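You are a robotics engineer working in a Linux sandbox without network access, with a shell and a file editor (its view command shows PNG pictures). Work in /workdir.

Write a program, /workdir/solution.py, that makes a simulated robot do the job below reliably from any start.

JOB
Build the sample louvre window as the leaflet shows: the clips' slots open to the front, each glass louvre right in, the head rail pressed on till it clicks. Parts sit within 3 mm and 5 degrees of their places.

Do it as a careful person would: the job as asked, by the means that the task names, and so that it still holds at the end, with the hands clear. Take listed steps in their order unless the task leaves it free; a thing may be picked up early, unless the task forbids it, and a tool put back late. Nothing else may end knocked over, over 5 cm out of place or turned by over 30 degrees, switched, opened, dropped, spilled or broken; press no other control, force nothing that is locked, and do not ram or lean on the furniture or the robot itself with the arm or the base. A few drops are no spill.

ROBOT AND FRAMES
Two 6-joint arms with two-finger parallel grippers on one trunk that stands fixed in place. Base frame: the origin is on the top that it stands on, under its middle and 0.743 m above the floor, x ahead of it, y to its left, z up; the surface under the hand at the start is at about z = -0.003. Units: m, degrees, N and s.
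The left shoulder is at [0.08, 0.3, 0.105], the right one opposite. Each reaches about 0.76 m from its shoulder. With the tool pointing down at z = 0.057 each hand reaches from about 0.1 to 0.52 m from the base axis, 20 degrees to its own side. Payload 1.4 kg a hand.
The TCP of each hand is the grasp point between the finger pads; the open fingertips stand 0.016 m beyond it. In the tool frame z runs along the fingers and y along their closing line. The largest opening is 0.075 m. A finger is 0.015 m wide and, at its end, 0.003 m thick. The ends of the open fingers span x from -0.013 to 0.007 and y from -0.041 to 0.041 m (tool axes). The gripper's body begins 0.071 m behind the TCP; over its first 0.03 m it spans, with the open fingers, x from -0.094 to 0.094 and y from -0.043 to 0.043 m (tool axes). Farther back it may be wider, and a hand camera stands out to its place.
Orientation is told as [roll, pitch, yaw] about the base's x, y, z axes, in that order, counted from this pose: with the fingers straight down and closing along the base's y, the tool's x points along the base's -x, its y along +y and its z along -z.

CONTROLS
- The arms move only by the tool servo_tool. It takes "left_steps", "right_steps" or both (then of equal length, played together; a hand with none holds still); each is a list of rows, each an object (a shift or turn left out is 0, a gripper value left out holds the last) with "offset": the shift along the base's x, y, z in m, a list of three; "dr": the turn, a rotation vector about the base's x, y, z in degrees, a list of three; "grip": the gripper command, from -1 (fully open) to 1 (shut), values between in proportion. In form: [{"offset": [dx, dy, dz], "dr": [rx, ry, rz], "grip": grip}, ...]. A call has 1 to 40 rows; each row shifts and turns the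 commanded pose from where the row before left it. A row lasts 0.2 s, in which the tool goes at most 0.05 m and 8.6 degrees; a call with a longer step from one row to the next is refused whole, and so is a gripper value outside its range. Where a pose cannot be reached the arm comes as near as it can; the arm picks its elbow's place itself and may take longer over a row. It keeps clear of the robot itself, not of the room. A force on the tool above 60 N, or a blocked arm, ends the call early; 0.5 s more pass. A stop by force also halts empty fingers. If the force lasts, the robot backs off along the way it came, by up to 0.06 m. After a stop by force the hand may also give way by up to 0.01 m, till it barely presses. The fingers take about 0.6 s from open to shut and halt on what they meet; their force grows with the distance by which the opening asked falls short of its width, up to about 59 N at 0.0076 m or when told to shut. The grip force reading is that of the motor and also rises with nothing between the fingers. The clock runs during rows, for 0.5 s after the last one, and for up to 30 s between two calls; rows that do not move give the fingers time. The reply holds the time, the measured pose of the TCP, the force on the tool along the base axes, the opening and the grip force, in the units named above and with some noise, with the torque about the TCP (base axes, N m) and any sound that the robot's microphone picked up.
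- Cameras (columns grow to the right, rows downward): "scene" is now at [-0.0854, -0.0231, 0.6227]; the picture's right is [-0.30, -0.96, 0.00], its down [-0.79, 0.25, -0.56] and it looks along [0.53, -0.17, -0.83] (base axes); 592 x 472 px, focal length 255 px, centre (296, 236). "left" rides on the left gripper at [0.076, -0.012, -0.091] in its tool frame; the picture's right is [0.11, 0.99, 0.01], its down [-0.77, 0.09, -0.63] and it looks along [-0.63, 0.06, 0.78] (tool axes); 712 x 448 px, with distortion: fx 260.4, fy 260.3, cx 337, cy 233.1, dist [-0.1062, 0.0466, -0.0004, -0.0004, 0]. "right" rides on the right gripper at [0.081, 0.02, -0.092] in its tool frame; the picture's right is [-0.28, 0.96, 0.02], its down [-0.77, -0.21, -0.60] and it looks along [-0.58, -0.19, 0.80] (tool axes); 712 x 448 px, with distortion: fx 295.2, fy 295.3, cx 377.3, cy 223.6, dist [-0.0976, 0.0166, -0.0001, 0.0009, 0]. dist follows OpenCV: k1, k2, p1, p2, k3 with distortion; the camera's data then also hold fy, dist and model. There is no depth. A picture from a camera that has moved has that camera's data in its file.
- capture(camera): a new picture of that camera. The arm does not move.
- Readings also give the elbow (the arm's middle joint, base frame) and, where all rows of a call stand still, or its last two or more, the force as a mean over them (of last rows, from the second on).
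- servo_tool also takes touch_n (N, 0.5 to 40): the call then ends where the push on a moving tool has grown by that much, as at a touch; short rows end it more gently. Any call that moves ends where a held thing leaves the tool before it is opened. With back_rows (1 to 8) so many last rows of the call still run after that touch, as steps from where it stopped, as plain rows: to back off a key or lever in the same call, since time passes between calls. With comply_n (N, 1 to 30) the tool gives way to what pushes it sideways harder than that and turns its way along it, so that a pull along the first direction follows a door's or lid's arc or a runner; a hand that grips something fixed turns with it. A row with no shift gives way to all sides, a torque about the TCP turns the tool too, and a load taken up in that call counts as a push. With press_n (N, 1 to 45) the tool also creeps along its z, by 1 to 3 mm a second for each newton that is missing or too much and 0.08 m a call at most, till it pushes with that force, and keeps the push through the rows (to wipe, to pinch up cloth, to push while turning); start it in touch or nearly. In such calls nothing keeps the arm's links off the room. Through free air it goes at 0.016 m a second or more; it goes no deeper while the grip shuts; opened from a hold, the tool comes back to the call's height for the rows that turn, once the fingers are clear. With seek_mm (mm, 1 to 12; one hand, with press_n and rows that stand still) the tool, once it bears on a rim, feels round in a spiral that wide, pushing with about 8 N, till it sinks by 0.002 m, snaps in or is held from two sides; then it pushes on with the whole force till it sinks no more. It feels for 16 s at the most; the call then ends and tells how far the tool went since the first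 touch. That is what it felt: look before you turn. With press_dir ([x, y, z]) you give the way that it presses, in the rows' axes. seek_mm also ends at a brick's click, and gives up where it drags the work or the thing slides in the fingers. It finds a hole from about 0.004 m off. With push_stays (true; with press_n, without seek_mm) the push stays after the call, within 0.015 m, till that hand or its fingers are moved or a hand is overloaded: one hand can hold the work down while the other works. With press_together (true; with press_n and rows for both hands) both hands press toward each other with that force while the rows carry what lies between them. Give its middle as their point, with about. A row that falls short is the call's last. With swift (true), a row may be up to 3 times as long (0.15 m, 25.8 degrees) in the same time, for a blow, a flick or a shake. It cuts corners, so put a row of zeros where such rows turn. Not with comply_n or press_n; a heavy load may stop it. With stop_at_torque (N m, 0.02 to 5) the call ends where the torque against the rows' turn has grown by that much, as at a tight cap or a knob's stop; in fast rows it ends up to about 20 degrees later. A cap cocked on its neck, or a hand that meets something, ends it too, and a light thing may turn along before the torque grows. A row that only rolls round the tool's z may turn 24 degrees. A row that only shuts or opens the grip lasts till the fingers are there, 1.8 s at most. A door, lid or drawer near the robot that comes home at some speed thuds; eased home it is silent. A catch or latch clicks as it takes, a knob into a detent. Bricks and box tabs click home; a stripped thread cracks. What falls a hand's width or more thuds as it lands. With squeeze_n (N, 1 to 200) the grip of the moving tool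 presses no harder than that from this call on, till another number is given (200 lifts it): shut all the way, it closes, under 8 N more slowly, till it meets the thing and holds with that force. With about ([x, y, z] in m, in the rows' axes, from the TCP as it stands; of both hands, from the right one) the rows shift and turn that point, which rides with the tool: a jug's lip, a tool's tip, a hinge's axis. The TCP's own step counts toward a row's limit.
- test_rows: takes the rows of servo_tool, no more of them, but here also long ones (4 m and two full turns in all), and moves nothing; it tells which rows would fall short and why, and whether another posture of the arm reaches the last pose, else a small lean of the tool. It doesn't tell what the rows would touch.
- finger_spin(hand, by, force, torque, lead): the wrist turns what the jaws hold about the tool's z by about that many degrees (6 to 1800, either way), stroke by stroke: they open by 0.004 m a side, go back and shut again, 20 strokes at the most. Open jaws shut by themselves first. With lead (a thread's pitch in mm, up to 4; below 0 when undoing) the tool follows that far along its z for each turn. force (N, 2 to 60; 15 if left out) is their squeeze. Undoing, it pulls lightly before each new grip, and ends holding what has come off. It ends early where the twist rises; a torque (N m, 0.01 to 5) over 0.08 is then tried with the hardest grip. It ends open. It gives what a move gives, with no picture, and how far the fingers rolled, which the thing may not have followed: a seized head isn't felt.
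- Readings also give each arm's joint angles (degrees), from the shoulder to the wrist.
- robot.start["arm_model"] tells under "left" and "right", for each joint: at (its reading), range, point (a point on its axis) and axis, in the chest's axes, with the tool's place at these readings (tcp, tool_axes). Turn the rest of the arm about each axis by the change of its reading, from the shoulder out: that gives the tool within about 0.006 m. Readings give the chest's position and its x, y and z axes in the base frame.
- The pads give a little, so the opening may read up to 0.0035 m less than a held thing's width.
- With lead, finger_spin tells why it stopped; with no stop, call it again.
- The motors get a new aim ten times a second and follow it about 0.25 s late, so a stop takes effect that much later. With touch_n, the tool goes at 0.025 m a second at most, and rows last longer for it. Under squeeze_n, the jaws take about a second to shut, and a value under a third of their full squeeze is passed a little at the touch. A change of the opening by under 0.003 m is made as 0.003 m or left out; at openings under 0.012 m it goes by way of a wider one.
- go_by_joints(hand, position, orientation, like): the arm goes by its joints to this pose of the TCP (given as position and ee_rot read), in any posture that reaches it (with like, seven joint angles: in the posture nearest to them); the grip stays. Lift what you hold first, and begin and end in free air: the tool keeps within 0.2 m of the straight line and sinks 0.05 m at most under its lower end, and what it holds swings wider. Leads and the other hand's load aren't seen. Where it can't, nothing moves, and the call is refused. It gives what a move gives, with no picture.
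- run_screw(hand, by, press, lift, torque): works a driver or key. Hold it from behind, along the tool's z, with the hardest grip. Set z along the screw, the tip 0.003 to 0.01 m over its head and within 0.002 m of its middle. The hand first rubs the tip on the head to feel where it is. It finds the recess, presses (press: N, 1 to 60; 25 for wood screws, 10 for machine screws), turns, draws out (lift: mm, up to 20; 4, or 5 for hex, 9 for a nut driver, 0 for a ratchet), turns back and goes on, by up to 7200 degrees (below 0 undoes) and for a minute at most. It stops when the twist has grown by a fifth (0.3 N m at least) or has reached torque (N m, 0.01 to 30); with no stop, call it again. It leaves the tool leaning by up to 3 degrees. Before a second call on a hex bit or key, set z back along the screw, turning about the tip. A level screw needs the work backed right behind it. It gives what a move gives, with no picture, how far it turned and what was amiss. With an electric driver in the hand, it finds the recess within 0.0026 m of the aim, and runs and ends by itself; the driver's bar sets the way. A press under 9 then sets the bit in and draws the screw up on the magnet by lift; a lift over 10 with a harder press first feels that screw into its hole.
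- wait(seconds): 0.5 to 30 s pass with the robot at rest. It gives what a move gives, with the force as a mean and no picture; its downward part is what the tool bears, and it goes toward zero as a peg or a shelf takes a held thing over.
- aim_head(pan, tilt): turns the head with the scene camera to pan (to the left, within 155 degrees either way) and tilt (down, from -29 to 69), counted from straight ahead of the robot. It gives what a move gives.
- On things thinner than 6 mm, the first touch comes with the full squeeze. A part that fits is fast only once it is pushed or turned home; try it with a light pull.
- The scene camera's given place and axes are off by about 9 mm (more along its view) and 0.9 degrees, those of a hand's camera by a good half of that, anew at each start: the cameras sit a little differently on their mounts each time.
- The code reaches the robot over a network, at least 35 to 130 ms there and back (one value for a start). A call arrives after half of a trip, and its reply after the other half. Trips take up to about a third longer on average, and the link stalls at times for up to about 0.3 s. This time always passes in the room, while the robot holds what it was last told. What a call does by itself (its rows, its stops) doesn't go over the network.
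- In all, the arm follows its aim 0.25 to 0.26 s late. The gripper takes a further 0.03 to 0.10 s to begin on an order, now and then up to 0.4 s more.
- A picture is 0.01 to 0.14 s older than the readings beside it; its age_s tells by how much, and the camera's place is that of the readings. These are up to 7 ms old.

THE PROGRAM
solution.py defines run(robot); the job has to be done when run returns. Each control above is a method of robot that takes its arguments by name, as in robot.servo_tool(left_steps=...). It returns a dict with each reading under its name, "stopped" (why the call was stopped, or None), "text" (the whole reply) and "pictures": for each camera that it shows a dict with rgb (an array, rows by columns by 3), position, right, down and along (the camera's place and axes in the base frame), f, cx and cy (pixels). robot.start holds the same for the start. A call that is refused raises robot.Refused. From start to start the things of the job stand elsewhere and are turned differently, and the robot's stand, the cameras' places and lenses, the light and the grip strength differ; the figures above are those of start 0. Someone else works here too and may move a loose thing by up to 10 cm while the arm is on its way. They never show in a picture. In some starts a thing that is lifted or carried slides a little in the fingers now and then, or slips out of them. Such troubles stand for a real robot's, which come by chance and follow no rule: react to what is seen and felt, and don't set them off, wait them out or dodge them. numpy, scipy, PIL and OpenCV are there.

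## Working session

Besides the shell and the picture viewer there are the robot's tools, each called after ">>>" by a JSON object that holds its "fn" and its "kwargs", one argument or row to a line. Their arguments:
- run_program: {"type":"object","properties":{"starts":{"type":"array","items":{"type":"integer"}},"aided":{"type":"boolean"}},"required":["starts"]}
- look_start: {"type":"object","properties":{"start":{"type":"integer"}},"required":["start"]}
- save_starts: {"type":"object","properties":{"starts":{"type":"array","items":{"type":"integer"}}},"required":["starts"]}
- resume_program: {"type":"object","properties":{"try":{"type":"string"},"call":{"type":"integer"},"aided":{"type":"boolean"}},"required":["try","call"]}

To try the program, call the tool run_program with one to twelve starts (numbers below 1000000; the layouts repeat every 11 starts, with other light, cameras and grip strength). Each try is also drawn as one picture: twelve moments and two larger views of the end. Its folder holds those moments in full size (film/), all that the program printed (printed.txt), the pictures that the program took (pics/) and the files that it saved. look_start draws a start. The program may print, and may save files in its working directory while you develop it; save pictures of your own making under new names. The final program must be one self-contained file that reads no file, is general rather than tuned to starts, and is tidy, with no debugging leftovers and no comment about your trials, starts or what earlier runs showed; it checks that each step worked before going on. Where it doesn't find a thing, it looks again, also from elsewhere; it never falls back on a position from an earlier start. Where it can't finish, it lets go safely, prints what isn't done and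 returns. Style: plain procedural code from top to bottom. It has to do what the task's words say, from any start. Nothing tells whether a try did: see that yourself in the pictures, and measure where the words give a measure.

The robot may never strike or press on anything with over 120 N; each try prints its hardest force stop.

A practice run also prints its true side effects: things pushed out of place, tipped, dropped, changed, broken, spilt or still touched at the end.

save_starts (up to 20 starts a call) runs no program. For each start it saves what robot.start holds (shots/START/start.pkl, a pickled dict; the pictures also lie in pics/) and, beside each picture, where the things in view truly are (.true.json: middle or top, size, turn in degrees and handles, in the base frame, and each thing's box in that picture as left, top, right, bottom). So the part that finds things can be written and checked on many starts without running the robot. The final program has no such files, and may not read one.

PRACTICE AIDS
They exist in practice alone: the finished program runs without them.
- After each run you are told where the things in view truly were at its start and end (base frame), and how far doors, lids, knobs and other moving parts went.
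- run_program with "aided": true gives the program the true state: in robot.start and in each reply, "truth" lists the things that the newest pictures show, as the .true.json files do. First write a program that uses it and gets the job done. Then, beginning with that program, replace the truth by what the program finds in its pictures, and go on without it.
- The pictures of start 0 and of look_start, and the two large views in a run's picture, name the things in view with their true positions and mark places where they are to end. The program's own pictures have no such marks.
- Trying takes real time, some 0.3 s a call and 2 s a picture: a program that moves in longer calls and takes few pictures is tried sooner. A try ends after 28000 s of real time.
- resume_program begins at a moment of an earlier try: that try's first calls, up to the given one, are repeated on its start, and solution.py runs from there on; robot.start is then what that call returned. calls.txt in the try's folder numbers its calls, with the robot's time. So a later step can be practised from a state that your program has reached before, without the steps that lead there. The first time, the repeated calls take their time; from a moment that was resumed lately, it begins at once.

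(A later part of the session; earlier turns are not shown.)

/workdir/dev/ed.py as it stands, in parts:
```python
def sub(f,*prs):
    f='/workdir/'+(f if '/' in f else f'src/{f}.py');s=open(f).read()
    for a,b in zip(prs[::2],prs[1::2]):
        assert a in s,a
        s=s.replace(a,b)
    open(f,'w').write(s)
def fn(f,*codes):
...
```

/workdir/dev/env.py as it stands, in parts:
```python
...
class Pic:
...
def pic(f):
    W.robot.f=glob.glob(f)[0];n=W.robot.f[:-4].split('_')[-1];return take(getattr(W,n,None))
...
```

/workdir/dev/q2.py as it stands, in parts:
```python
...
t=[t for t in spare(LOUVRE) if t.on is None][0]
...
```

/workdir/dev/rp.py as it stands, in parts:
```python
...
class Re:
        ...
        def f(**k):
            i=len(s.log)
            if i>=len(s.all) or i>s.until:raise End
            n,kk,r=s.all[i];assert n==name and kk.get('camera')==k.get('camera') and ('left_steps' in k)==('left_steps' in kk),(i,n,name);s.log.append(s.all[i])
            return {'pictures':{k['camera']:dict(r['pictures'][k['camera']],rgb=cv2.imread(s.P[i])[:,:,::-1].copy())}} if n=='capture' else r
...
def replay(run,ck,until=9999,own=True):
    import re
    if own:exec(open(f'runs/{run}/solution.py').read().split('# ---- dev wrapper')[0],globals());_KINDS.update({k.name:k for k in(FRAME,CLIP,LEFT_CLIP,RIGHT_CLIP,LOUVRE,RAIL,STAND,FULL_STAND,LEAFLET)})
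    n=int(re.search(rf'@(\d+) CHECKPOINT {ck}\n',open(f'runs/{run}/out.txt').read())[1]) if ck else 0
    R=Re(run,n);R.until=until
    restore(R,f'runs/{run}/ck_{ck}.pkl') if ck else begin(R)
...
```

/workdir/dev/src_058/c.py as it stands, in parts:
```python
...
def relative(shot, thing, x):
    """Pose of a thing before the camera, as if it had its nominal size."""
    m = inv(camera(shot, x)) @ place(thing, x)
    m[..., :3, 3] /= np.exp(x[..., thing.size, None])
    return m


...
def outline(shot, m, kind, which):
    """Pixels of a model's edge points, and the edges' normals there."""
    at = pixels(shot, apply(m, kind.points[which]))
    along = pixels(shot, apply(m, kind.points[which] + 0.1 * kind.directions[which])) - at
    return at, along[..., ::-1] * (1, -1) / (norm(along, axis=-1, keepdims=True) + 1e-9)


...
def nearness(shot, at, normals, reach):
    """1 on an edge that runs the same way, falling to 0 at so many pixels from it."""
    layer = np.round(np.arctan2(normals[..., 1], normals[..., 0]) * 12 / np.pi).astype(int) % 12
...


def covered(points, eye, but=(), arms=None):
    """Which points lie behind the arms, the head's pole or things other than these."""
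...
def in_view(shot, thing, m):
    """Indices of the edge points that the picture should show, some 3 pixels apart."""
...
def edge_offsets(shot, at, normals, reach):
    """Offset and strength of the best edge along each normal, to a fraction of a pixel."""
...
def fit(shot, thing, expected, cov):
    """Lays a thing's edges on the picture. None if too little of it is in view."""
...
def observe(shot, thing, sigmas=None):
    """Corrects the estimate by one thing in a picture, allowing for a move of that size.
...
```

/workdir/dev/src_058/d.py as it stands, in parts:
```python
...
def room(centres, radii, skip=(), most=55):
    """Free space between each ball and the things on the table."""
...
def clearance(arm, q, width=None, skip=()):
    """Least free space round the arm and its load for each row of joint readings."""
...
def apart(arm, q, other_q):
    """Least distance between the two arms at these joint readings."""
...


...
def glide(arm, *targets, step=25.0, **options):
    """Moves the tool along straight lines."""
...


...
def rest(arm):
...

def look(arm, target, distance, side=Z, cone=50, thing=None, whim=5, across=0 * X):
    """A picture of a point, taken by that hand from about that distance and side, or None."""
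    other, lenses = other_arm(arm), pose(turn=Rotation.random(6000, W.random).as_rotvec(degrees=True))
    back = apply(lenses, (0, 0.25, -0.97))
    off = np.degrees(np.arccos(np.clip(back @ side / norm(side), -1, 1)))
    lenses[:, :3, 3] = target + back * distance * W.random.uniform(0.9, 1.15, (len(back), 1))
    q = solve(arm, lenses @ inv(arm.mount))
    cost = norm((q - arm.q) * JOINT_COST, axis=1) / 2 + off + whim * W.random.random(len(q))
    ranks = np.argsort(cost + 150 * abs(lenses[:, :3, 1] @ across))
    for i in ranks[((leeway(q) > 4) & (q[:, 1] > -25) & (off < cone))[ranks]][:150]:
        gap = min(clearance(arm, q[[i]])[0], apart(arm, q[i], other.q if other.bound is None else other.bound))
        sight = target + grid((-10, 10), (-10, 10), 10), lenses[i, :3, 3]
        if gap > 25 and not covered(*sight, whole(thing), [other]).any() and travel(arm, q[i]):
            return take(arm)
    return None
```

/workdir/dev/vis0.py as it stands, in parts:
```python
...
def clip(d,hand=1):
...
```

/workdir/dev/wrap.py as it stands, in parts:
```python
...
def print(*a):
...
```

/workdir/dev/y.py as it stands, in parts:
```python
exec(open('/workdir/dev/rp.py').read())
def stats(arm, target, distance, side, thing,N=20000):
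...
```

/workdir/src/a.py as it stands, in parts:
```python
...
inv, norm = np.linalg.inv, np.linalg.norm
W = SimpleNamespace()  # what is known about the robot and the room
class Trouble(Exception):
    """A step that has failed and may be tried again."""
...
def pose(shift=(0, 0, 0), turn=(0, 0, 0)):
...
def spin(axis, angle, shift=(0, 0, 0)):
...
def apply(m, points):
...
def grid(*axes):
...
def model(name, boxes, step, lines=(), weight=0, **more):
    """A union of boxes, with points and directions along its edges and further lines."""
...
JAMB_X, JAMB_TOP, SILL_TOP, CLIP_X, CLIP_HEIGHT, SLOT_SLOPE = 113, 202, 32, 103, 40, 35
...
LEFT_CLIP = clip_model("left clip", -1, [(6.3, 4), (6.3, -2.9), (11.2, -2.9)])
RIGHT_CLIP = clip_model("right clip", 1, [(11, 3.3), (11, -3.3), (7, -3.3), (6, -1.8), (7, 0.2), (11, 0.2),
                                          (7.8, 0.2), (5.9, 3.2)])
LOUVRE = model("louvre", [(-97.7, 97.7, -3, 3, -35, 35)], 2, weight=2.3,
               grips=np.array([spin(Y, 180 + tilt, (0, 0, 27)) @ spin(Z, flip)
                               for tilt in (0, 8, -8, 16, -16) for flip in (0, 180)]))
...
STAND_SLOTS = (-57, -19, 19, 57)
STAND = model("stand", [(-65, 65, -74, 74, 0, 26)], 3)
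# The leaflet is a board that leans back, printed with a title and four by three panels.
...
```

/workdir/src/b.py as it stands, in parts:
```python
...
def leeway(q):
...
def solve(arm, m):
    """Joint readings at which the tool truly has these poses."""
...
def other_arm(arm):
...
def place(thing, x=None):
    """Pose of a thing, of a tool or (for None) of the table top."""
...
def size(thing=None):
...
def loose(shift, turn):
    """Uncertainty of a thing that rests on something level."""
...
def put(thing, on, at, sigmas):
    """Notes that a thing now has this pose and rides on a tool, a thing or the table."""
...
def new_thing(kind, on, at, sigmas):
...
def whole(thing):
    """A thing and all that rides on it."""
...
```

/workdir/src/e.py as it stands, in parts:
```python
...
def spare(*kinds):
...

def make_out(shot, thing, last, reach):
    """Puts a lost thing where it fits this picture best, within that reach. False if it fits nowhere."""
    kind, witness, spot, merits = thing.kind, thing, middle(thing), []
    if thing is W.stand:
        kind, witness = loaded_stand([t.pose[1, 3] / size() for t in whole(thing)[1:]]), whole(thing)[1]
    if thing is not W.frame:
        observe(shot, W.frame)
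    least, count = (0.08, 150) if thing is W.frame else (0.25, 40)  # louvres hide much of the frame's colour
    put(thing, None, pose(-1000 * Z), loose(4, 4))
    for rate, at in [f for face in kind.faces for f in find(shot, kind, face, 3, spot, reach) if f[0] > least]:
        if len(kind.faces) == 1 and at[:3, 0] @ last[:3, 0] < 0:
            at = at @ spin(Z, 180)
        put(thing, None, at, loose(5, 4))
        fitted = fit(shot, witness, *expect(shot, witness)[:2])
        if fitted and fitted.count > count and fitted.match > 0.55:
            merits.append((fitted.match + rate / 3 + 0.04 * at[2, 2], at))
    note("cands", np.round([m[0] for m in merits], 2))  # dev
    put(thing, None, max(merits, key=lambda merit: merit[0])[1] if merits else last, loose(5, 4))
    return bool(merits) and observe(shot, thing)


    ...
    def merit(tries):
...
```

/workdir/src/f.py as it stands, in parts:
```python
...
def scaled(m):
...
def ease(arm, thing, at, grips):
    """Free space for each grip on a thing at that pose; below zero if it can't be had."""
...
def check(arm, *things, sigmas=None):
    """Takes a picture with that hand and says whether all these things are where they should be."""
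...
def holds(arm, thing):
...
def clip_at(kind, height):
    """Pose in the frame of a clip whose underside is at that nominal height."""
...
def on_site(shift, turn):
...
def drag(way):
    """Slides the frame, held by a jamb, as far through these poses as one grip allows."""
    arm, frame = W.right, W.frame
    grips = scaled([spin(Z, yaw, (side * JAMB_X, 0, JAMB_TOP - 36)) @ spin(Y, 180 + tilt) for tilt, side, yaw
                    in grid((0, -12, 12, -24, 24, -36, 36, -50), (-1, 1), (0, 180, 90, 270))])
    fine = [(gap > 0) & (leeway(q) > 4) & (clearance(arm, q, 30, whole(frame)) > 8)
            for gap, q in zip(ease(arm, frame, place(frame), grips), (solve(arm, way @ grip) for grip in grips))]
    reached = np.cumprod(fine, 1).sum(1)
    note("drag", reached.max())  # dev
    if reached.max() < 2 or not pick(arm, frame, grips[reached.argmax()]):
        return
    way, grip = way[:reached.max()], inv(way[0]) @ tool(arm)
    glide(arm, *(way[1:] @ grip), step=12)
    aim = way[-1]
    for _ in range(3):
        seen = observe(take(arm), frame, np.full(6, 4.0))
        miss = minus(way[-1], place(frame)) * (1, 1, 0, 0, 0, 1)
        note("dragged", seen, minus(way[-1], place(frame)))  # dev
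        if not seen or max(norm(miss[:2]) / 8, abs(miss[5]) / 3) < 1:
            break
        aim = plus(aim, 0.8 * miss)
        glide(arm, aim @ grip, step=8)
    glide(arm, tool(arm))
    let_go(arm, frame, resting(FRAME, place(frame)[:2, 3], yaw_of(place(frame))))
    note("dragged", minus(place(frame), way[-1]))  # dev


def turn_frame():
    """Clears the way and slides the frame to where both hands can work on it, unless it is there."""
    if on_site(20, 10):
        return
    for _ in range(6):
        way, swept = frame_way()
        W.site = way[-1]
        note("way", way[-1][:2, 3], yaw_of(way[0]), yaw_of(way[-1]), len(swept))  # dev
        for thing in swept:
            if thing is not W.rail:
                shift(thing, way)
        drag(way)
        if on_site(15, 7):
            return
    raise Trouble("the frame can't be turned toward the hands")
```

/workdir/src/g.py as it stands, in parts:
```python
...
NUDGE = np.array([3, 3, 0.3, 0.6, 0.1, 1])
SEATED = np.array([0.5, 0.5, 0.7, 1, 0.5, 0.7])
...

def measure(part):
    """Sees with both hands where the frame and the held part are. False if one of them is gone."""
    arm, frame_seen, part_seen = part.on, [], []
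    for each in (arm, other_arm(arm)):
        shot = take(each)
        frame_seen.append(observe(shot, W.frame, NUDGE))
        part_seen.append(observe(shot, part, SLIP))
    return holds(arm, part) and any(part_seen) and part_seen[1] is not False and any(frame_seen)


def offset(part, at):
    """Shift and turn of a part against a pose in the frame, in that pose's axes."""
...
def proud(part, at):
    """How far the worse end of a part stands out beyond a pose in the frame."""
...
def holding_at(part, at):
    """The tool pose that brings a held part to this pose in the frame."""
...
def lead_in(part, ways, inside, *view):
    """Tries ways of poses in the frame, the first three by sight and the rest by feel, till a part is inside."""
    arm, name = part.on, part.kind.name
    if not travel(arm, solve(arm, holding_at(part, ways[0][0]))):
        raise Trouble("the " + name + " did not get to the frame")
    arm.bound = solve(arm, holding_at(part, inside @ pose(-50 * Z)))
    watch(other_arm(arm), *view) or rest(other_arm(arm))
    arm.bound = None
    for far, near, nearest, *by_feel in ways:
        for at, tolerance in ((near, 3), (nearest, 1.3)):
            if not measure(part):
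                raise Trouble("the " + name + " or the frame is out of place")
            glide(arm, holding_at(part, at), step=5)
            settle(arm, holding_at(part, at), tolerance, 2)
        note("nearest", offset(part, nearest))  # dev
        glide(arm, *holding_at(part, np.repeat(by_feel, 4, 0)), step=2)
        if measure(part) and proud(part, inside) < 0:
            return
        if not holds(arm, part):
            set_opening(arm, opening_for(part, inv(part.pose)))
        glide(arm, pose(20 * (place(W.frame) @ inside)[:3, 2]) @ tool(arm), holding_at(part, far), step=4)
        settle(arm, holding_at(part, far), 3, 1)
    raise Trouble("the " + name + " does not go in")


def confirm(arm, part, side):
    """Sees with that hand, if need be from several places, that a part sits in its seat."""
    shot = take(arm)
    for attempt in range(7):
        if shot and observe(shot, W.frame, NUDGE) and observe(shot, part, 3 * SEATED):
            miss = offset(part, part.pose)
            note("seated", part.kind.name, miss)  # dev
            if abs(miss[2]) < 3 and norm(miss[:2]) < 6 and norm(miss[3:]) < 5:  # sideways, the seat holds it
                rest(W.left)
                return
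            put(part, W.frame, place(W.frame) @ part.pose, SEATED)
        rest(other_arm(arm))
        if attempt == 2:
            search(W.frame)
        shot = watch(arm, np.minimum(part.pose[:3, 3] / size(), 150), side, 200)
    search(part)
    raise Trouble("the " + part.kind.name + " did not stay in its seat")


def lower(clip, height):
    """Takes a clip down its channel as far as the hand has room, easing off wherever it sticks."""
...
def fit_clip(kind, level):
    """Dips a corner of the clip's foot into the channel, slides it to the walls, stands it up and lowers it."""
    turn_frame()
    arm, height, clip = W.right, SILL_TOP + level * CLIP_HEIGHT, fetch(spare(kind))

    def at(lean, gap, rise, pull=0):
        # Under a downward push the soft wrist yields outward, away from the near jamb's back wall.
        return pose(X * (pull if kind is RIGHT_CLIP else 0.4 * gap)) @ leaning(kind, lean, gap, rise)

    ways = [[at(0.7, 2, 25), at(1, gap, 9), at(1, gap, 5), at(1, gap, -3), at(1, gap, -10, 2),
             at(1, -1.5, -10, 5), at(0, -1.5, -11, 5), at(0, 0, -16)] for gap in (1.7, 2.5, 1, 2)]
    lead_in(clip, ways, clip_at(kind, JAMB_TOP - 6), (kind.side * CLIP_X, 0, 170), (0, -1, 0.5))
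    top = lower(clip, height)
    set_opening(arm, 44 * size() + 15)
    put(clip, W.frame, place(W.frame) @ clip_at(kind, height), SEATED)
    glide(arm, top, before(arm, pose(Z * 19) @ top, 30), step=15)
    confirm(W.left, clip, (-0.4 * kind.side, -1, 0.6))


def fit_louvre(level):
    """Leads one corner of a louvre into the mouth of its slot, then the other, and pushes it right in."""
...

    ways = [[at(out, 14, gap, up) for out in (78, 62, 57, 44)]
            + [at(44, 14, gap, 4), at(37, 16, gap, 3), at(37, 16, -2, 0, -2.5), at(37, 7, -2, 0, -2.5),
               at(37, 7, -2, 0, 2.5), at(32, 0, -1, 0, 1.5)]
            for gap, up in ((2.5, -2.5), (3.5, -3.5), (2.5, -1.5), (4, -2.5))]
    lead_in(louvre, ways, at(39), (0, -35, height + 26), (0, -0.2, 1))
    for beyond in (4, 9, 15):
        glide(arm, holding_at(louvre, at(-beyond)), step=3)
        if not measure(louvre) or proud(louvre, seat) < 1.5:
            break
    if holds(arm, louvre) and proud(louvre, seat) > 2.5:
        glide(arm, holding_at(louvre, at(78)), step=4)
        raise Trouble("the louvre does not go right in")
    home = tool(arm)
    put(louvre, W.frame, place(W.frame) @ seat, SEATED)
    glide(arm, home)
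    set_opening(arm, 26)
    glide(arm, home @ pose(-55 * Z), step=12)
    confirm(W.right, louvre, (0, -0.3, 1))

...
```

```bash
cd /workdir && cat > dev/x.py <<'E'
exec(open('/workdir/dev/rp.py').read())
import re,os
rn=sys.argv[1];t=open(f'runs/{rn}/out.txt').read()
def own(shot,part):
    def edges(thing):
        m = relative(shot, thing, W.x);i=in_view(shot, thing, m)
        return *outline(shot, m, thing.kind, i),i
    at, normals, i = edges(part)
    things=W.things;W.things=[x for x in things if x is not part]
    others = np.vstack([edges(t)[0] for t in whole(W.frame)])
    W.things=things
    mine = cdist(at, others).min(1) > 3
    o,st=edge_offsets(shot,at,normals,1.5);h=(st>0)*np.exp(-(o/.7)**2)
    lev=mine&(abs(part.kind.directions[i]@place(part)[2,:3])<.9)
    return h[mine].mean(),h[lev].mean(),nearness(shot,at,normals,2.5)[lev].mean(),lev.sum()
for ck in [a+str(l) for l in range(4) for a in 'LRG']:
    if not os.path.exists(f'runs/{rn}/ck_{ck}.pkl'):continue
    replay(rn,ck,own=False)
    n=int(re.findall(r'@(\d+) seated',t.split('CHECKPOINT '+ck)[0])[-1]);f=W.robot.P[n];W.robot=Pic()
    kind={'L':LEFT_CLIP,'R':RIGHT_CLIP,'G':LOUVRE}[ck[0]]
    part=real=max([x for x in whole(W.frame) if x.kind is kind],key=lambda x:x.pose[2,3])
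    s=pic(f);observe(s,W.frame,NUDGE);M=[]
    def trace(shot,t,f,su):M.append((f.match,su))
    for neg in (0,1,2):
        x0,c0=W.x.copy(),W.cov.copy()
        if neg==1:
            if ck[1]=='3':continue
            part=new_thing(kind,W.frame,place(W.frame)@pose(Z*40*size())@part.pose,SEATED)
        if neg==2:
            if kind is LOUVRE:continue
            part=real;put(part,W.frame,place(W.frame)@pose(-Z*16)@part.pose,SEATED)
        ok=observe(s,part,3*SEATED);miss=offset(part,part.pose)
        ok=bool(ok and abs(miss[2]) < 3 and norm(miss[:2]) < 6 and norm(miss[3:]) < 5)
        print(rn,ck,neg,int(ok),'%.2f'%M[-1][0],'%.2f %.2f %.2f %d'%own(s,part))
        if neg==1:W.things.pop();W.x,W.cov=x0,c0
E
ls -d runs/{037,040,041,059,061}_* | sed 's/runs.//' | OMP_NUM_THREADS=1 xargs -P 2 -n 1 python dev/x.py > dev/conf.txt 2>dev/err.txt; tail -3 dev/err.txt; cat > dev/z.py <<'E'
import numpy as np
np.set_printoptions(precision=2,suppress=True)
R=[l.split() for l in open('/workdir/dev/conf.txt') if 'start' in l]
for k in ('G','LR'):
  for neg in '012':
    a=np.array([[float(x) for x in r[3:]] for r in R if r[1][0] in k and r[2]==neg and (r[3]=='1' or neg=='0')])
    if len(a):
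      print(k,neg,len(a))
      for j in range(1,6):print('    ',np.nanpercentile(a[:,j],[0,2,5,25,50,75,95,98,100]))
E
python dev/z.py
```

```text
  ret = ret.dtype.type(ret / rcount)
numpy/_core/_methods.py:144: RuntimeWarning: invalid value encountered in divide
  ret = ret.dtype.type(ret / rcount)
G 0 79
     [0.38 0.52 0.59 0.71 0.82 0.91 0.95 0.95 0.98]
     [0.39 0.53 0.6  0.78 0.89 0.93 0.96 0.96 0.98]
     [0.39 0.53 0.6  0.78 0.89 0.93 0.96 0.96 0.98]
     [0.28 0.41 0.56 0.81 0.88 0.92 0.96 0.96 0.99]
     [  5.    19.48  27.7   90.5  134.   182.5  259.   262.52 273.  ]
G 1 8
     [0.39 0.39 0.39 0.42 0.45 0.47 0.54 0.57 0.58]
     [0.04 0.04 0.04 0.17 0.22 0.25 0.3  0.31 0.32]
     [0.04 0.04 0.04 0.17 0.22 0.25 0.3  0.31 0.32]
     [0.   0.   0.01 0.03 0.07 0.11 0.18 0.2  0.21]
     [ 52.    53.12  54.8   63.75  95.5  110.75 137.7  145.68 151.  ]
LR 0 162
     [0.51 0.56 0.61 0.73 0.79 0.84 0.89 0.92 0.93]
     [0.43 0.55 0.63 0.74 0.81 0.87 0.95 0.96 0.97]
     [0.38 0.56 0.68 0.81 0.86 0.92 0.97 0.98 0.98]
     [0.46 0.49 0.54 0.75 0.81 0.87 0.93 0.95 0.98]
     [ 0.   13.   15.   20.   23.   26.75 33.95 42.56 47.  ]
LR 1 108
     [0.38 0.4  0.42 0.49 0.54 0.6  0.67 0.69 0.71]
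     [0.   0.   0.02 0.12 0.22 0.31 0.42 0.43 0.5 ]
     [0.   0.01 0.03 0.13 0.24 0.31 0.45 0.46 0.51]
     [0.   0.   0.   0.02 0.08 0.14 0.29 0.3  0.35]
     [ 5.   11.14 13.   19.   22.   25.   29.65 32.86 35.  ]
LR 2 127
     [0.43 0.5  0.52 0.59 0.64 0.7  0.78 0.8  0.88]
     [0.01 0.07 0.11 0.33 0.53 0.65 0.79 0.81 0.83]
     [0.01 0.07 0.12 0.32 0.46 0.63 0.77 0.79 0.81]
     [0.03 0.05 0.09 0.23 0.37 0.51 0.63 0.74 0.79]
     [ 0. 11. 12. 17. 19. 24. 30. 32. 37.]
```

```bash
cd /workdir && cat > dev/y.py <<'E'
exec(open('/workdir/dev/rp.py').read())
def stats(arm, target, distance, side, thing,aim,N=6000):
    other, lenses = other_arm(arm), pose(turn=Rotation.random(N, np.random.default_rng(1)).as_rotvec(degrees=True))
    back = apply(lenses, np.divide(aim,norm(aim)))
    off = np.degrees(np.arccos(np.clip(back @ side / norm(side), -1, 1)))
    lenses[:, :3, 3] = target + back * distance * np.random.uniform(0.9, 1.15, (len(back), 1))
    q = solve(arm, lenses @ inv(arm.mount))
    i=np.flatnonzero((leeway(q) > 4) & (q[:, 1] > -25) & (off < 60))
    if not len(i):return '-'
    c=clearance(arm,q[i]);a=np.array([apart(arm,x,other.q if other.bound is None else other.bound) for x in q[i]])
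    v=np.array([not covered(target + grid((-10, 10), (-10, 10), 10), l[:3,3], whole(thing), [other]).any() for l in lenses[i]])
    return '%3d c%3d a%3d v%3d: %2d %2d'%(len(i),(c>25).sum(),(a>25).sum(),v.sum(),*[((c>25)&(a>25)&v&(off[i]<k)).sum() for k in (35,60)])
def watch(arm,point,side,whim=5):
    at=place(W.frame)
    for d in (200,245,290):print('   ',d,' | '.join(stats(arm,apply(at, np.multiply(point, size())),d,at[:3,:3]@side,W.frame,aim) for aim in ((0,.25,-.97),(0,.5,-.87),(.45,.3,-.85),(-.45,.3,-.85))))
    raise End
_w=watch
for rn,cks in (('061_start73',(1,2,3)),('059_start62',(3,)),('059_start63',(3,))):
  for l in cks:
    replay(rn,'R%d'%l,own=True);watch=_w;note=lambda *a:0
    print(rn,l,W.right.width)
    try:fit_louvre(l)
    except End as e:pass
E
python dev/y.py
```

```text
061_start73 1 62.300000000000004
    200 199 c 18 a 40 v133:  3  9 | 213 c 49 a 68 v139: 13 27 | 232 c 81 a 95 v147: 31 68 | 208 c 38 a 57 v149:  2 22
    245  85 c  9 a 23 v 56:  3  4 |  88 c 31 a 33 v 61:  5 17 | 142 c 69 a 73 v 84: 34 59 | 127 c 38 a 33 v 80:  3 22
    290  14 c  1 a  3 v  9:  0  0 |  15 c  9 a  7 v 14:  1  6 |  91 c 42 a 52 v 51: 26 36 |  66 c 23 a 29 v 41:  5 16
061_start73 2 62.7
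    200 122 c 21 a 23 v 82:  0  2 | 107 c 35 a 34 v 78:  5 13 | 159 c 78 a 71 v106: 27 61 | 144 c 43 a 27 v101:  0 22
    245  30 c  9 a  5 v 22:  0  0 |  24 c 10 a 10 v 21:  0  4 |  99 c 52 a 52 v 60: 26 44 |  77 c 18 a 16 v 49:  0 11
    290   1 c  1 a  0 v  1:  0  0 |   2 c  2 a  1 v  2:  0  1 |  50 c 27 a 34 v 31: 17 21 |  24 c  7 a  4 v 16:  0  3
061_start73 3 62.300000000000004
    200  65 c  9 a 10 v 42:  0  0 |  57 c 18 a 14 v 40:  0  5 | 105 c 57 a 39 v 61: 22 37 |  85 c 19 a  7 v 55:  0  6
    245   7 c  3 a  1 v  3:  1  1 |   5 c  4 a  1 v  5:  1  1 |  53 c 30 a 28 v 30: 17 24 |  42 c  8 a  2 v 23:  0  2
    290 - |   1 c  1 a  0 v  1:  0  0 |  17 c  8 a 10 v  9:  5  7 |  11 c  6 a  2 v  8:  0  2
059_start62 3 62.5
    200  92 c 21 a 30 v 69: 10 14 |  89 c 39 a 41 v 67:  5 21 | 115 c 77 a 65 v 80: 24 57 |  92 c 15 a 12 v 71:  0  6
    245  30 c 17 a 15 v 20:  6 11 |  27 c 16 a 17 v 22:  2 12 |  67 c 50 a 47 v 44: 15 35 |  58 c 21 a 20 v 42:  1 13
    290   1 c  1 a  1 v  1:  0  1 | - |  35 c 25 a 30 v 25:  6 16 |  36 c 16 a 24 v 24:  0 11
059_start63 3 57.0
    200 110 c 28 a 35 v 82:  7 15 |  97 c 48 a 47 v 67:  4 31 | 139 c 80 a 73 v 95: 32 67 | 115 c 36 a 30 v 91:  0 22
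    245  39 c 22 a 21 v 30:  2 13 |  27 c 17 a 17 v 19:  1 13 |  71 c 46 a 50 v 46: 20 37 |  61 c 21 a 21 v 45:  1 14
    290 - |   4 c  4 a  3 v  3:  0  3 |  25 c 14 a 22 v 14:  2  7 |  32 c  9 a 26 v 18:  3  7
```

```bash
cd /workdir && cat dev/ed.py; cp -r src dev/src_060; cat > dev/y.py <<'E'
exec(open('/workdir/dev/rp.py').read())
for rn in ('061_start73','061_start74','059_start61','059_start64','059_start66'):
  for ck in ('G2','L3','R3','G3'):
    replay(rn,ck,own=False)
    arm,frame=W.right,W.frame
    o=[]
    for dx,dz in ((0,36),(0,15),(6,36),(6,15),(6,5)):
        G=grid((0, -12, 12, -24, 24, -36, 36, -50), (-1, 1), (0, 180, 90, 270))
        grips = scaled([spin(Z, yaw, (side * (JAMB_X+dx), 0, JAMB_TOP - dz)) @ spin(Y, 180 + tilt) for tilt, side, yaw in G])
        e=ease(arm,frame,place(frame),grips)
        o.append(' '.join('%d,%d,%d:%.0f'%(*G[i],e[i]) for i in np.flatnonzero(e>0)[:3]))
    print(rn,ck,' | '.join(o))
E
python dev/y.py
```

```text
def sub(f,*prs):
    f='/workdir/'+(f if '/' in f else f'src/{f}.py');s=open(f).read()
    for a,b in zip(prs[::2],prs[1::2]):
        assert a in s,a
        s=s.replace(a,b)
    open(f,'w').write(s)
def fn(f,*codes):
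    "replace top-level functions by name (or append)"
    import re
    f=f'/workdir/src/{f}.py';s=open(f).read()
    for c in codes:
        c=c.strip('\n')+'\n';ns=[n for n in re.findall(r'^def (\w+)',c,re.M) if re.search(rf'^def {n}\(',s,re.M)]
        pat=lambda n:rf'^def {n}\(.*\n(?:(?:[ ].*)?\n)*?(?=\n*(?:^\S|\Z))'
        for n in ns[1:]:s=re.sub('\n\n'+pat(n),'',s,count=1,flags=re.M)
        s=re.sub(pat(ns[0]),lambda m:c,s,count=1,flags=re.M) if ns else s+'\n\n'+c
    open(f,'w').write(s)
061_start73 G2 -12,1,180:1 -24,-1,180:1 -24,1,180:1 | -12,1,180:19 -24,-1,180:18 -24,1,180:19 | -12,1,180:1 -24,-1,180:1 -24,1,180:1 | -12,1,180:19 -24,-1,180:18 -24,1,180:19 | -24,-1,180:20 -24,1,180:20 -36,-1,180:20
061_start73 L3 -12,1,180:1 -24,-1,180:1 -24,1,180:1 | -12,1,180:19 -24,-1,180:1 -24,1,180:19 | -12,1,180:1 -24,-1,180:1 -24,1,180:1 | -12,1,180:19 -24,-1,180:1 -24,1,180:19 | -24,-1,180:1 -24,1,180:20 -36,-1,180:1
061_start73 R3 -12,1,180:1 -24,-1,180:1 -24,1,180:1 | -12,1,180:1 -24,-1,180:1 -24,1,180:1 | -12,1,180:1 -24,-1,180:1 -24,1,180:1 | -12,1,180:1 -24,-1,180:1 -24,1,180:1 | -24,-1,180:1 -24,1,180:1 -36,-1,180:1
061_start73 G3  | -36,1,180:1 | -50,1,180:1 | -24,-1,180:1 -24,1,180:1 -36,1,180:1 | -24,-1,180:1 -24,1,180:1 -36,-1,180:1
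061_start74 G2 0,1,180:2 -12,1,180:2 -24,-1,180:2 | -12,1,180:14 -24,-1,180:15 -24,1,180:14 | 0,1,180:2 -12,1,180:2 -24,-1,180:2 | -12,1,180:15 -24,-1,180:15 -24,1,180:15 | -12,1,180:20 -24,-1,180:20 -24,1,180:20
061_start74 L3 0,1,180:2 -12,1,180:2 -24,-1,180:2 | -12,1,180:14 -24,-1,180:2 -24,1,180:14 | 0,1,180:2 -12,1,180:2 -24,-1,180:2 | -12,1,180:15 -24,-1,180:2 -24,1,180:15 | -12,1,180:20 -24,-1,180:2 -24,1,180:20
061_start74 R3 0,1,180:2 -12,1,180:2 -24,-1,180:2 | -12,1,180:2 -24,-1,180:2 -24,1,180:2 | 0,1,180:2 -12,1,180:2 -24,-1,180:2 | -12,1,180:2 -24,-1,180:2 -24,1,180:2 | -12,1,180:2 -24,-1,180:2 -24,1,180:2
061_start74 G3  |  | -50,1,180:2 | -24,-1,180:1 -24,1,180:0 -36,1,180:2 | -12,1,180:2 -24,-1,180:2 -24,1,180:2
059_start61 G2 0,1,180:2 -12,1,180:2 -24,-1,180:2 | -12,1,180:15 -24,-1,180:16 -24,1,180:15 | 0,1,180:2 -12,1,180:2 -24,-1,180:2 | -12,1,180:16 -24,-1,180:16 -24,1,180:16 | -12,1,180:20 -24,-1,180:20 -24,1,180:20
059_start61 L3 0,1,180:2 -12,1,180:2 -24,-1,180:2 | -12,1,180:15 -24,-1,180:2 -24,1,180:15 | 0,1,180:2 -12,1,180:2 -24,-1,180:2 | -12,1,180:16 -24,-1,180:2 -24,1,180:16 | -12,1,180:20 -24,-1,180:2 -24,1,180:20
059_start61 R3 0,1,180:2 -12,1,180:2 -24,-1,180:2 | -12,1,180:2 -24,-1,180:2 -24,1,180:2 | 0,1,180:2 -12,1,180:2 -24,-1,180:2 | -12,1,180:2 -24,-1,180:2 -24,1,180:2 | -12,1,180:2 -24,-1,180:2 -24,1,180:2
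059_start61 G3  | -36,1,180:0 | -50,1,180:2 | -24,-1,180:1 -24,1,180:1 -36,1,180:2 | -12,1,180:2 -24,-1,180:2 -24,1,180:2
059_start64 G2 0,1,180:2 -12,-1,180:2 -12,1,180:2 | -12,1,180:14 -24,-1,180:15 -24,1,180:14 | 0,1,180:2 -12,1,180:2 -24,-1,180:2 | -12,1,180:14 -24,-1,180:15 -24,1,180:14 | -12,1,180:20 -24,-1,180:20 -24,1,180:20
059_start64 L3 0,1,180:2 -12,-1,180:2 -12,1,180:2 | -12,1,180:14 -24,-1,180:2 -24,1,180:14 | 0,1,180:2 -12,1,180:2 -24,-1,180:2 | -12,1,180:14 -24,-1,180:2 -24,1,180:14 | -12,1,180:20 -24,-1,180:2 -24,1,180:20
059_start64 R3 0,1,180:2 -12,-1,180:2 -12,1,180:2 | -12,1,180:2 -24,-1,180:2 -24,1,180:2 | 0,1,180:2 -12,1,180:2 -24,-1,180:2 | -12,1,180:2 -24,-1,180:2 -24,1,180:2 | -12,1,180:2 -24,-1,180:2 -24,1,180:2
059_start64 G3  |  | -50,1,180:2 | -36,1,180:2 -50,1,180:2 | -12,1,180:2 -24,-1,180:2 -24,1,180:2
059_start66 G2 0,1,180:2 -12,1,180:2 -24,-1,180:2 | -12,1,180:15 -24,-1,180:16 -24,1,180:15 | 0,1,180:2 -12,1,180:2 -24,-1,180:2 | -12,1,180:16 -24,-1,180:16 -24,1,180:16 | -12,1,180:20 -24,-1,180:20 -24,1,180:20
059_start66 L3 0,1,180:2 -12,1,180:2 -24,-1,180:2 | -12,1,180:15 -24,-1,180:2 -24,1,180:15 | 0,1,180:2 -12,1,180:2 -24,-1,180:2 | -12,1,180:16 -24,-1,180:2 -24,1,180:16 | -12,1,180:20 -24,-1,180:2 -24,1,180:20
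059_start66 R3 0,1,180:2 -12,1,180:2 -24,-1,180:2 | -12,1,180:2 -24,-1,180:2 -24,1,180:2 | 0,1,180:2 -12,1,180:2 -24,-1,180:2 | -12,1,180:2 -24,-1,180:2 -24,1,180:2 | -12,1,180:2 -24,-1,180:2 -24,1,180:2
059_start66 G3  |  | -50,1,180:2 | -24,-1,180:0 -24,1,180:1 -36,1,180:2 | -12,1,180:2 -24,-1,180:2 -24,1,180:2
```

```bash
cd /workdir && grep -n "nearest\|proud left\|CHECKPOINT\|lower\|picked left\|grip" runs/061_start73/out.txt | awk '/CHECKPOINT (frame|G)/{p=1} /CHECKPOINT L/{p=0;print} p' | cut -c1-120; awk '/CHECKPOINT G1/,/Trying again/' runs/061_start73/out.txt | tail -48 | grep '#' | tr '\n' ';' | sed 's/  */ /g'
```

```text
146:  @85 CHECKPOINT frame
148:  @91 picked left clip 46.699999999999996 [ 0.8   1.02  0.59 -0.   -0.45  0.13]
150:  @93 grip [-1.98  0.25  2.53  0.26  2.91  0.03]
159:  @103 nearest [ 0.97 -0.14 -0.09 -0.11 -0.07 -0.12]
164:  @106 proud left clip [ 1.07  1.09 -7.73  0.03  2.51 -1.16]
165:  @107 lower 0 [ 0.83  0.06  4.67  0.28 -1.01 -0.39]
166:  @108 lower 4 [ 1.49  0.37 -0.09 -0.06 -0.39 -0.05]
167:  @109 lower 8 [ 0.94  0.18  3.43  0.71 -0.78 -0.44]
168:  @110 lower 12 [ 0.81  0.2   2.98  0.34 -0.39 -0.19]
169:  @111 lower 16 [ 0.94  0.25 -1.42  0.3  -0.48 -0.13]
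170:  @112 lower 20 [ 0.95  0.11  1.87  0.29 -0.52 -0.16]
171:  @113 lower 24 [ 0.97  0.11  1.12  0.34 -0.6  -0.16]
175:  @117 CHECKPOINT L0
230:  @173 CHECKPOINT G0
233:  @178 picked left clip 46.4 [ 0.13  1.11  1.01 -0.01 -0.09  0.14]
235:  @180 grip [-1.    0.52 -1.08  0.07  0.1   0.14]
239:  @192 picked left clip 46.699999999999996 [-0.6  -0.55  0.7   0.07 -0.02 -0.02]
241:  @194 grip [-1.47  0.45 -0.17  0.27  1.69 -0.06]
250:  @204 nearest [ 0.75 -0.43  0.75 -0.17  0.13  0.21]
255:  @207 proud left clip [ 0.18  1.13  2.74 -0.92  0.73 -0.42]
264:  @215 nearest [-0.6   0.74 -0.35 -0.05 -0.   -0.04]
269:  @218 proud left clip [ 1.47 -2.1   5.64 -0.59 -0.73  0.49]
277:  @225 nearest [ 0.49  0.29 -0.02 -0.22 -0.5   0.2 ]
282:  @228 proud left clip [ 0.76  0.9   1.31 -0.42  3.34 -1.15]
291:  @235 nearest [ 0.36  0.1  -0.78 -0.06 -0.07  0.05]
296:  @238 proud left clip [-0.41  1.68 -4.88 -0.49 -0.24 -0.67]
297:  @239 lower 0 [ 2.57 -0.35 18.97  1.74 -2.38 -1.04]
298:  @241 lower 0 [ 1.95 -0.27 12.28  1.1  -1.59 -0.73]
299:  @243 lower 0 [ 1.84  0.19  9.9   0.95 -1.33 -0.43]
303:  @248 CHECKPOINT L1
365:  @320 CHECKPOINT G1
368:  @325 picked left clip 46.699999999999996 [ 1.2  -1.41 -0.05 -0.02  0.13 -0.33]
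370:  @327 grip [1.34 0.52 0.53 0.01 0.59 0.03]
374:  @339 picked left clip 46.699999999999996 [ 1.34  0.22  0.63  0.06  0.22 -0.55]
376:  @341 grip [-1.47  0.68 -0.39  0.31 -0.19  0.5 ]
385:  @351 nearest [ 0.6   0.74 -0.87 -0.04 -0.17 -0.08]
390:  @354 proud left clip [ 1.26 -1.73  5.58 -0.08  2.05 -0.1 ]
399:  @361 nearest [-0.32  0.65 -0.86 -0.09 -0.33  0.07]
404:  @364 proud left clip [ 1.1   1.78  3.6  -0.43  2.5  -0.9 ]
413:  @371 nearest [-0.22  1.07 -0.56 -0.05 -0.25 -0.03]
418:  @374 proud left clip [ 1.29  1.76  3.85 -1.18  2.41 -1.42]
427:  @382 nearest [ 0.47  0.25 -0.38 -0.07 -0.16 -0.17]
432:  @385 proud left clip [ 1.12  1.5   3.94 -0.31  1.99 -1.2 ]
444:  @406 picked left clip 46.699999999999996 [ 0.76 -0.64  0.19 -0.29  0.23 -0.25]
446:  @408 grip [-0.33  0.74 -0.71  0.08  0.13  0.03]
455:  @417 nearest [-0.87  0.03  0.41 -0.08 -0.14 -0.14]
460:  @420 proud left clip [ 1.52  0.28 -9.   -0.02 -0.01  0.06]
461:  @421 lower 0 [ 0.08  0.04  1.23  0.19 -0.19  0.08]
462:  @422 lower 4 [-0.03  0.24  1.67  0.12  0.01  0.14]
463:  @423 lower 8 [-0.16  0.28  1.51  0.17  0.15 -0.02]
464:  @424 lower 12 [-0.09  0.23  1.91  0.17 -0.08  0.12]
465:  @425 lower 16 [-0.05  0.34 -1.32  0.21 -0.07  0.13]
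469:  @429 CHECKPOINT L2
527:  @502 CHECKPOINT G2
530:  @507 picked left clip 35.7 [-0.94 -1.35 -0.13  0.22 -0.2  -0.19]
532:  @509 grip [-0.16 -0.23  0.93  0.39  0.06  0.55]
536:  @521 picked left clip 46.4 [ 0.04  0.43  0.24 -0.3  -0.04  0.09]
538:  @523 grip [-1.42  0.24  2.07  0.21  3.2  -0.33]
547:  @534 nearest [ 0.63  0.41 -0.1  -0.03 -0.2  -0.05]
552:  @537 proud left clip [ 1.71  1.56  3.96 -0.21  1.82 -0.11]
561:  @546 nearest [ 1.22 -0.58  0.67  0.01 -0.15  0.08]
566:  @549 proud left clip [ 2.27 -1.24  7.44 -0.56  2.37  0.22]
575:  @558 nearest [ 0.23  0.71 -0.93 -0.14 -0.19 -0.12]
580:  @561 proud left clip [-5.5   1.74  8.22  0.3   2.4   0.41]
589:  @569 nearest [ 0.34 -0.04  0.26 -0.09 -0.03  0.  ]
594:  @572 proud left clip [ 2.17  1.47 -0.48 -0.69 -0.   -2.95]
595:  @573 lower 0 [ 0.78 -0.58 22.28  2.28 -2.88 -1.92]
596:  @575 lower 0 [ 1.72 -0.61 21.39  2.49 -2.73 -1.62]
597:  @577 lower 0 [ 2.57 -0.41 18.62  1.88 -2.18 -1.32]
601:  @582 CHECKPOINT L3
658:  @660 CHECKPOINT G3
 #353 r frame80 m0.50 n162 s1; #353 r left cl98 m0.59 n167 s1; #354 l frame80 m0.53 n670 s1; #354 l left cl98 m0.42 n110 s3; #356 r frame80 m0.57 n211 s1; #356 r left cl98 m0.64 n167 s1; #357 l frame80 m0.54 n701 s0; #357 l left cl98 m0.83 n84 s30; #359 r frame80 m0.54 n197 s1; #359 r left cl98 m0.54 n164 s1; #360 l frame80 m0.54 n704 s0; #360 l left cl98 m0.71 n68 s1; #363 r frame80 m0.39 n178 s2; #363 r left cl98 m0.52 n164 s1; #364 l frame80 m0.55 n665 s3; #364 l left cl98 m0.54 n91 s2; #366 r frame80 m0.54 n209 s3; #366 r left cl98 m0.56 n166 s0; #367 l frame80 m0.54 n698 s0; #367 l left cl98 m0.77 n53 s0; #369 r frame80 m0.61 n167 s2; #369 r left cl98 m0.49 n165 s5; #370 l frame80 m0.53 n707 s0; #370 l left cl98 m0.68 n76 s95; #373 r frame80 m0.39 n170 s2; #373 r left cl98 m0.48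 n165 s1; #374 l frame80 m0.52 n669 s0; #374 l left cl98 m0.56 n92 s1; #376 r frame80 m0.51 n194 s2; #376 r left cl98 m0.56 n165 s1; #377 l frame80 m0.53 n705 s0; #377 l left cl98 m0.70 n58 s0; #379 r frame80 m0.54 n203 s2; #379 r left cl98 m0.49 n166 s0; #380 l frame80 m0.53 n712 s0; #380 l left cl98 m0.70 n69 s1; #384 r frame80 m0.47 n151 s17; #384 r left cl98 m0.45 n166 s0; #385 l frame80 m0.55 n672 s3; #385 l left cl98 m0.61 n89 s0;
```

```bash
cd /workdir && cat > dev/z.py <<'E'
import glob,re,sys
for f in sorted(sum((glob.glob('runs/%s*/out.txt'%p) for p in sys.argv[1:]),[])):
    t=open(f).read()
    if 'CHECKPOINT survey' not in t: continue
    S=re.split(r'CHECKPOINT (\w+)',t);o={'L':[],'R':[]}
    for seg,ck in zip(S[::2],S[1::2]):
        if ck[0] in o:
            p=[float(x.split()[2]) for x in re.findall(r'proud \w+ clip \[(.*?)\]',seg)]
            lag=[float(x.split()[2]) for x in re.findall(r'lower \d+ \[(.*?)\]',seg)]
            o[ck[0]].append(','.join('%.0f'%(6.2-x) for x in p)+'!'*sum(x>5 for x in lag))
    print(f[5:16],'L %-55s R %s'%(' | '.join(o['L']),' | '.join(o['R'])))
E
python dev/z.py 036 037 040 041 059 061
```

```text
036_start44 L 16 | 16 | 12 | 14                                       R 17 | 17 | 18 | 18
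036_start46 L 16 | 1,8 | 16                                           R 18 | 17 | 19
036_start54 L 17                                                      R 18
036_start58 L                                                         R 
037_start46 L 20 | 16                                                 R 19 | 20
037_start49 L 17 | 16 | 17 | -0,-1,17                                 R 20 | 19 | 19 | 18
037_start54 L 17 | 17 | 15 | 18                                       R 16 | 19 | 18 | 18
037_start58 L 15 | 15 | 15 | -1,15                                    R 18 | 18 | 17 | 17
040_start46 L 17 | 16 | 19 | 16                                       R 18 | 20 | 18 | 20!!
040_start50 L 16 | 15                                                 R 18 | 17
040_start51 L 16 | 14 | 16 | 16                                       R 18 | 16 | 18 | 17
040_start52 L 18 | 16 | 15!! | 16!                                    R 17 | 17 | 10!! | 18
041_start50 L 15 | 17                                                 R 19 | 18
041_start55 L 17 | 17 | 16 | 17                                       R 17 | 18 | 18 | 17
041_start56 L 13! | 21 | 16 | 0,11!!!                                 R 3,15!!! | 17 | 18 | 17!!!
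041_start57 L 17 | 17 | 17 | 16                                       R 19 | 18 | 17 | 20
041_start59 L 16 | 16 | 16                                            R 18 | 16 | 17
041_start60 L 16 | 14!! | 17 | 15!                                    R 16!!! | 16 | 18 | 18
059_start61 L 15 | 17 | 17 | 13!                                      R 17 | 17 | 19 | 17
059_start62 L 15 | 15 | 17 | 17                                       R 18 | 17 | 17 | 18!!!
059_start63 L 15 | 17 | 16 | -0,16                                    R 16 | 18 | 17 | 17!!!
059_start64 L 16 | 16 | 17 | 15                                       R 21 | 21 | 18 | 17
059_start65 L 15 | 15 | 17! | 16                                      R 19 | 16 | 18! | 17!
059_start66 L 16 | 16 | 17 | 16                                       R 19!! | 17 | 17 | 17
061_start73 L 14 | 3,1,5,11!!! | 1,3,2,2,15 | 2,-1,-2,7!!!            R 17 | 22! | 18 | 18!!
061_start74 L 17 | 18!! | 17! | 16                                    R 20 | 17! | 19 | 20
```

```bash
cd /workdir && cat > dev/e1.py <<'E'
import sys;sys.path.insert(0,'dev')
from ed import *
sub('d','''def look(arm, target, distance, side=Z, cone=50, thing=None, whim=5, across=0 * X):''',
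'''def look(arm, target, distance, side=Z, cone=50, thing=None, whim=5, across=0 * X, askance=0):''',
'''    back = apply(lenses, (0, 0.25, -0.97))
''','''    aside = W.random.uniform(-askance, askance, len(lenses))
    back = apply(lenses @ spin(Y, aside), (0, 0.25, -0.97))
''','''axis=1) / 2 + off + whim''','''axis=1) / 2 + off + abs(aside) / 2 + whim''')
fn('g','''
def watch(arm, point, side, whim):
    """Takes that hand to where it sees a point of the frame from one of the frame's sides."""
    target, side = apply(place(W.frame), np.multiply(point, size())), place(W.frame)[:3, :3] @ side
    shots = (look(arm, target, distance, side, cone, W.frame, whim, askance=28)
             for distance, cone in ((245, 35), (290, 50), (210, 65)))
    return next(filter(None, shots), None)
''')
sub('g','''    watch(other_arm(arm), *view) or rest(other_arm(arm))
''','''    shots = (watch(other_arm(arm), *view, whim) for whim in (5, 100, 200))
    if not any(shot and len(edges_of(shot, part)[0]) > 40 for shot in shots):
        rest(other_arm(arm))
''','''def confirm(arm, part, side):''','''def stands_out(shot, part):
    """Whether a picture shows those edges of a part that the rest of the work would not give as well."""
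    (at, normals), things = edges_of(shot, part), W.things
    W.things = [t for t in things if t is not part]
    own = (cdist(at, np.vstack([edges_of(shot, t)[0] for t in whole(W.frame)])) > 3).all(1)
    W.things = things
    note("own", own.sum(), round(nearness(shot, at, normals, 2.5)[own].sum() / (own.sum() + 3), 2))  # dev
    return nearness(shot, at, normals, 2.5)[own].sum() > 0.38 * (own.sum() + 3)


def confirm(arm, part, side):''',
'''            if abs(miss[2]) < 3 and norm(miss[:2]) < 6 and norm(miss[3:]) < 5:  # sideways, the seat holds it
''','''            near = abs(miss[2]) < 3 and norm(miss[:2]) < 6 and norm(miss[3:]) < 5  # sideways, the seat holds it
            if near and stands_out(shot, part):
''','''def measure(part):''','''def edges_of(shot, thing):
    """Pixels and normals of the edges that a thing should show in a picture."""
    m = relative(shot, thing, W.x)
    return outline(shot, m, thing.kind, in_view(shot, thing, m))


def measure(part):''',
'''        if not measure(louvre) or proud(louvre, seat) < 1.5:
            break
    if holds(arm, louvre) and proud(louvre, seat) > 2.5:
''','''        seen = measure(louvre)
        if not seen or proud(louvre, seat) < 1.5:
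            break
    if holds(arm, louvre) and not ((seen or check(W.right, W.frame)) and proud(louvre, seat) < 2.5):
''','''    top = lower(clip, height)
''','''    top = lower(clip, height)
    if holds(arm, clip) and offset(clip, clip_at(kind, JAMB_TOP - 12))[2] > 0:
        glide(arm, pose(Z * 30) @ top, holding_at(clip, ways[0][0]), step=4)
        raise Trouble("the " + kind.name + " sticks at the top of its channel")
''')
sub('e','''        put(thing, None, at, loose(5, 4))
        fitted = fit(shot, witness''','''        put(thing, None, at, unsure(thing, at))
        fitted = fit(shot, witness''',
'''    put(thing, None, max(merits, key=lambda merit: merit[0])[1] if merits else last, loose(5, 4))
''','''    at = max(merits, key=lambda merit: merit[0])[1] if merits else last
    put(thing, None, at, unsure(thing, at))
''','''def make_out(''','''def unsure(thing, at):
    """Uncertainty of a thing just found at this pose; a small one may lean on what it touches."""
    leans = len(thing.kind.faces) > 1 and room(apply(at, thing.kind.points * size()), 0, [thing]).min() < 4
    return (5, 5, 3, 5, 5, 4) if leans else loose(5, 4)


def make_out(''')
sub('a','''STAND = model("stand", [(-65, 65, -74, 74, 0, 26)], 3)''','''STAND = model("stand", [(-65, 65, -74, 74, 0, 26)], 3, faces=spin(X, [0]))''')
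sub('f','''    grips = scaled([spin(Z, yaw, (side * JAMB_X, 0, JAMB_TOP - 36)) @ spin(Y, 180 + tilt) for tilt, side, yaw
''','''    x, z = (JAMB_X, JAMB_TOP - 36) if spare(LOUVRE) else (JAMB_X + 5, JAMB_TOP - 7)  # clear of the top louvre
    grips = scaled([spin(Z, yaw, (side * x, 0, z)) @ spin(Y, 180 + tilt) for tilt, side, yaw
''','(0, -12, 12, -24, 24, -36, 36, -50), (-1, 1), (0, 180, 90, 270))])','(0, -12, 12, -24, 24, -36, 36, -50), (-1, 1), (0, 180, 90, 270))])',
'''    raise Trouble("the frame can't be turned toward the hands")''','''    if not on_site(50, 15):
        raise Trouble("the frame can't be turned toward the hands")
    W.site = place(W.frame)''')
E
python dev/e1.py && cat > dev/x.py <<'E'
exec(open('/workdir/dev/rp.py').read())
import re,os
rn=sys.argv[1];t=open(f'runs/{rn}/out.txt').read()
N=[]
def note(*a):N.append(a)
for ck in [a+str(l) for l in range(4) for a in 'LRG']:
    if not os.path.exists(f'runs/{rn}/ck_{ck}.pkl'):continue
    replay(rn,ck,own=False)
    n=int(re.findall(r'@(\d+) seated',t.split('CHECKPOINT '+ck)[0])[-1]);f=W.robot.P[n];W.robot=Pic()
    kind={'L':LEFT_CLIP,'R':RIGHT_CLIP,'G':LOUVRE}[ck[0]]
    part=real=max([x for x in whole(W.frame) if x.kind is kind],key=lambda x:x.pose[2,3])
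    s=pic(f);observe(s,W.frame,NUDGE)
    for neg in (0,1):
        if neg==1:
            if ck[1]=='3':continue
            part=new_thing(kind,W.frame,place(W.frame)@pose(Z*40*size())@part.pose,SEATED)
        ok=observe(s,part,3*SEATED);miss=offset(part,part.pose)
        ok=bool(ok and abs(miss[2]) < 3 and norm(miss[:2]) < 6 and norm(miss[3:]) < 5)
        stands_out(s,part)
        print(rn,ck,neg,int(ok),*N[-1][1:])
E
ls -d runs/{037,040,041,059,061}_* | sed 's/runs.//' | OMP_NUM_THREADS=1 xargs -P 2 -n 1 python dev/x.py > dev/conf.txt 2>dev/err.txt; tail -3 dev/err.txt; cp dev/z.py dev/clips.py; cat > dev/z.py <<'E'
import numpy as np
np.set_printoptions(precision=2,suppress=True)
R=[l.split() for l in open('/workdir/dev/conf.txt') if 'start' in l]
for k in ('G','LR'):
  for neg in '01':
    a=np.array([[float(x) for x in r[3:]] for r in R if r[1][0] in k and r[2]==neg and (r[3]=='1' or neg=='0')])
    print(k,neg,len(a),np.nanpercentile(a[:,2],[0,2,5,25,50,75,95,98,100]))
E
python dev/z.py
```

```text
G 0 79 [0.28 0.36 0.48 0.8  0.86 0.9  0.94 0.94 0.95]
G 1 8 [0.   0.   0.01 0.03 0.06 0.11 0.17 0.19 0.2 ]
LR 0 162 [0.   0.41 0.51 0.61 0.68 0.73 0.81 0.84 0.86]
LR 1 108 [0.   0.   0.   0.02 0.06 0.12 0.23 0.27 0.3 ]
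```

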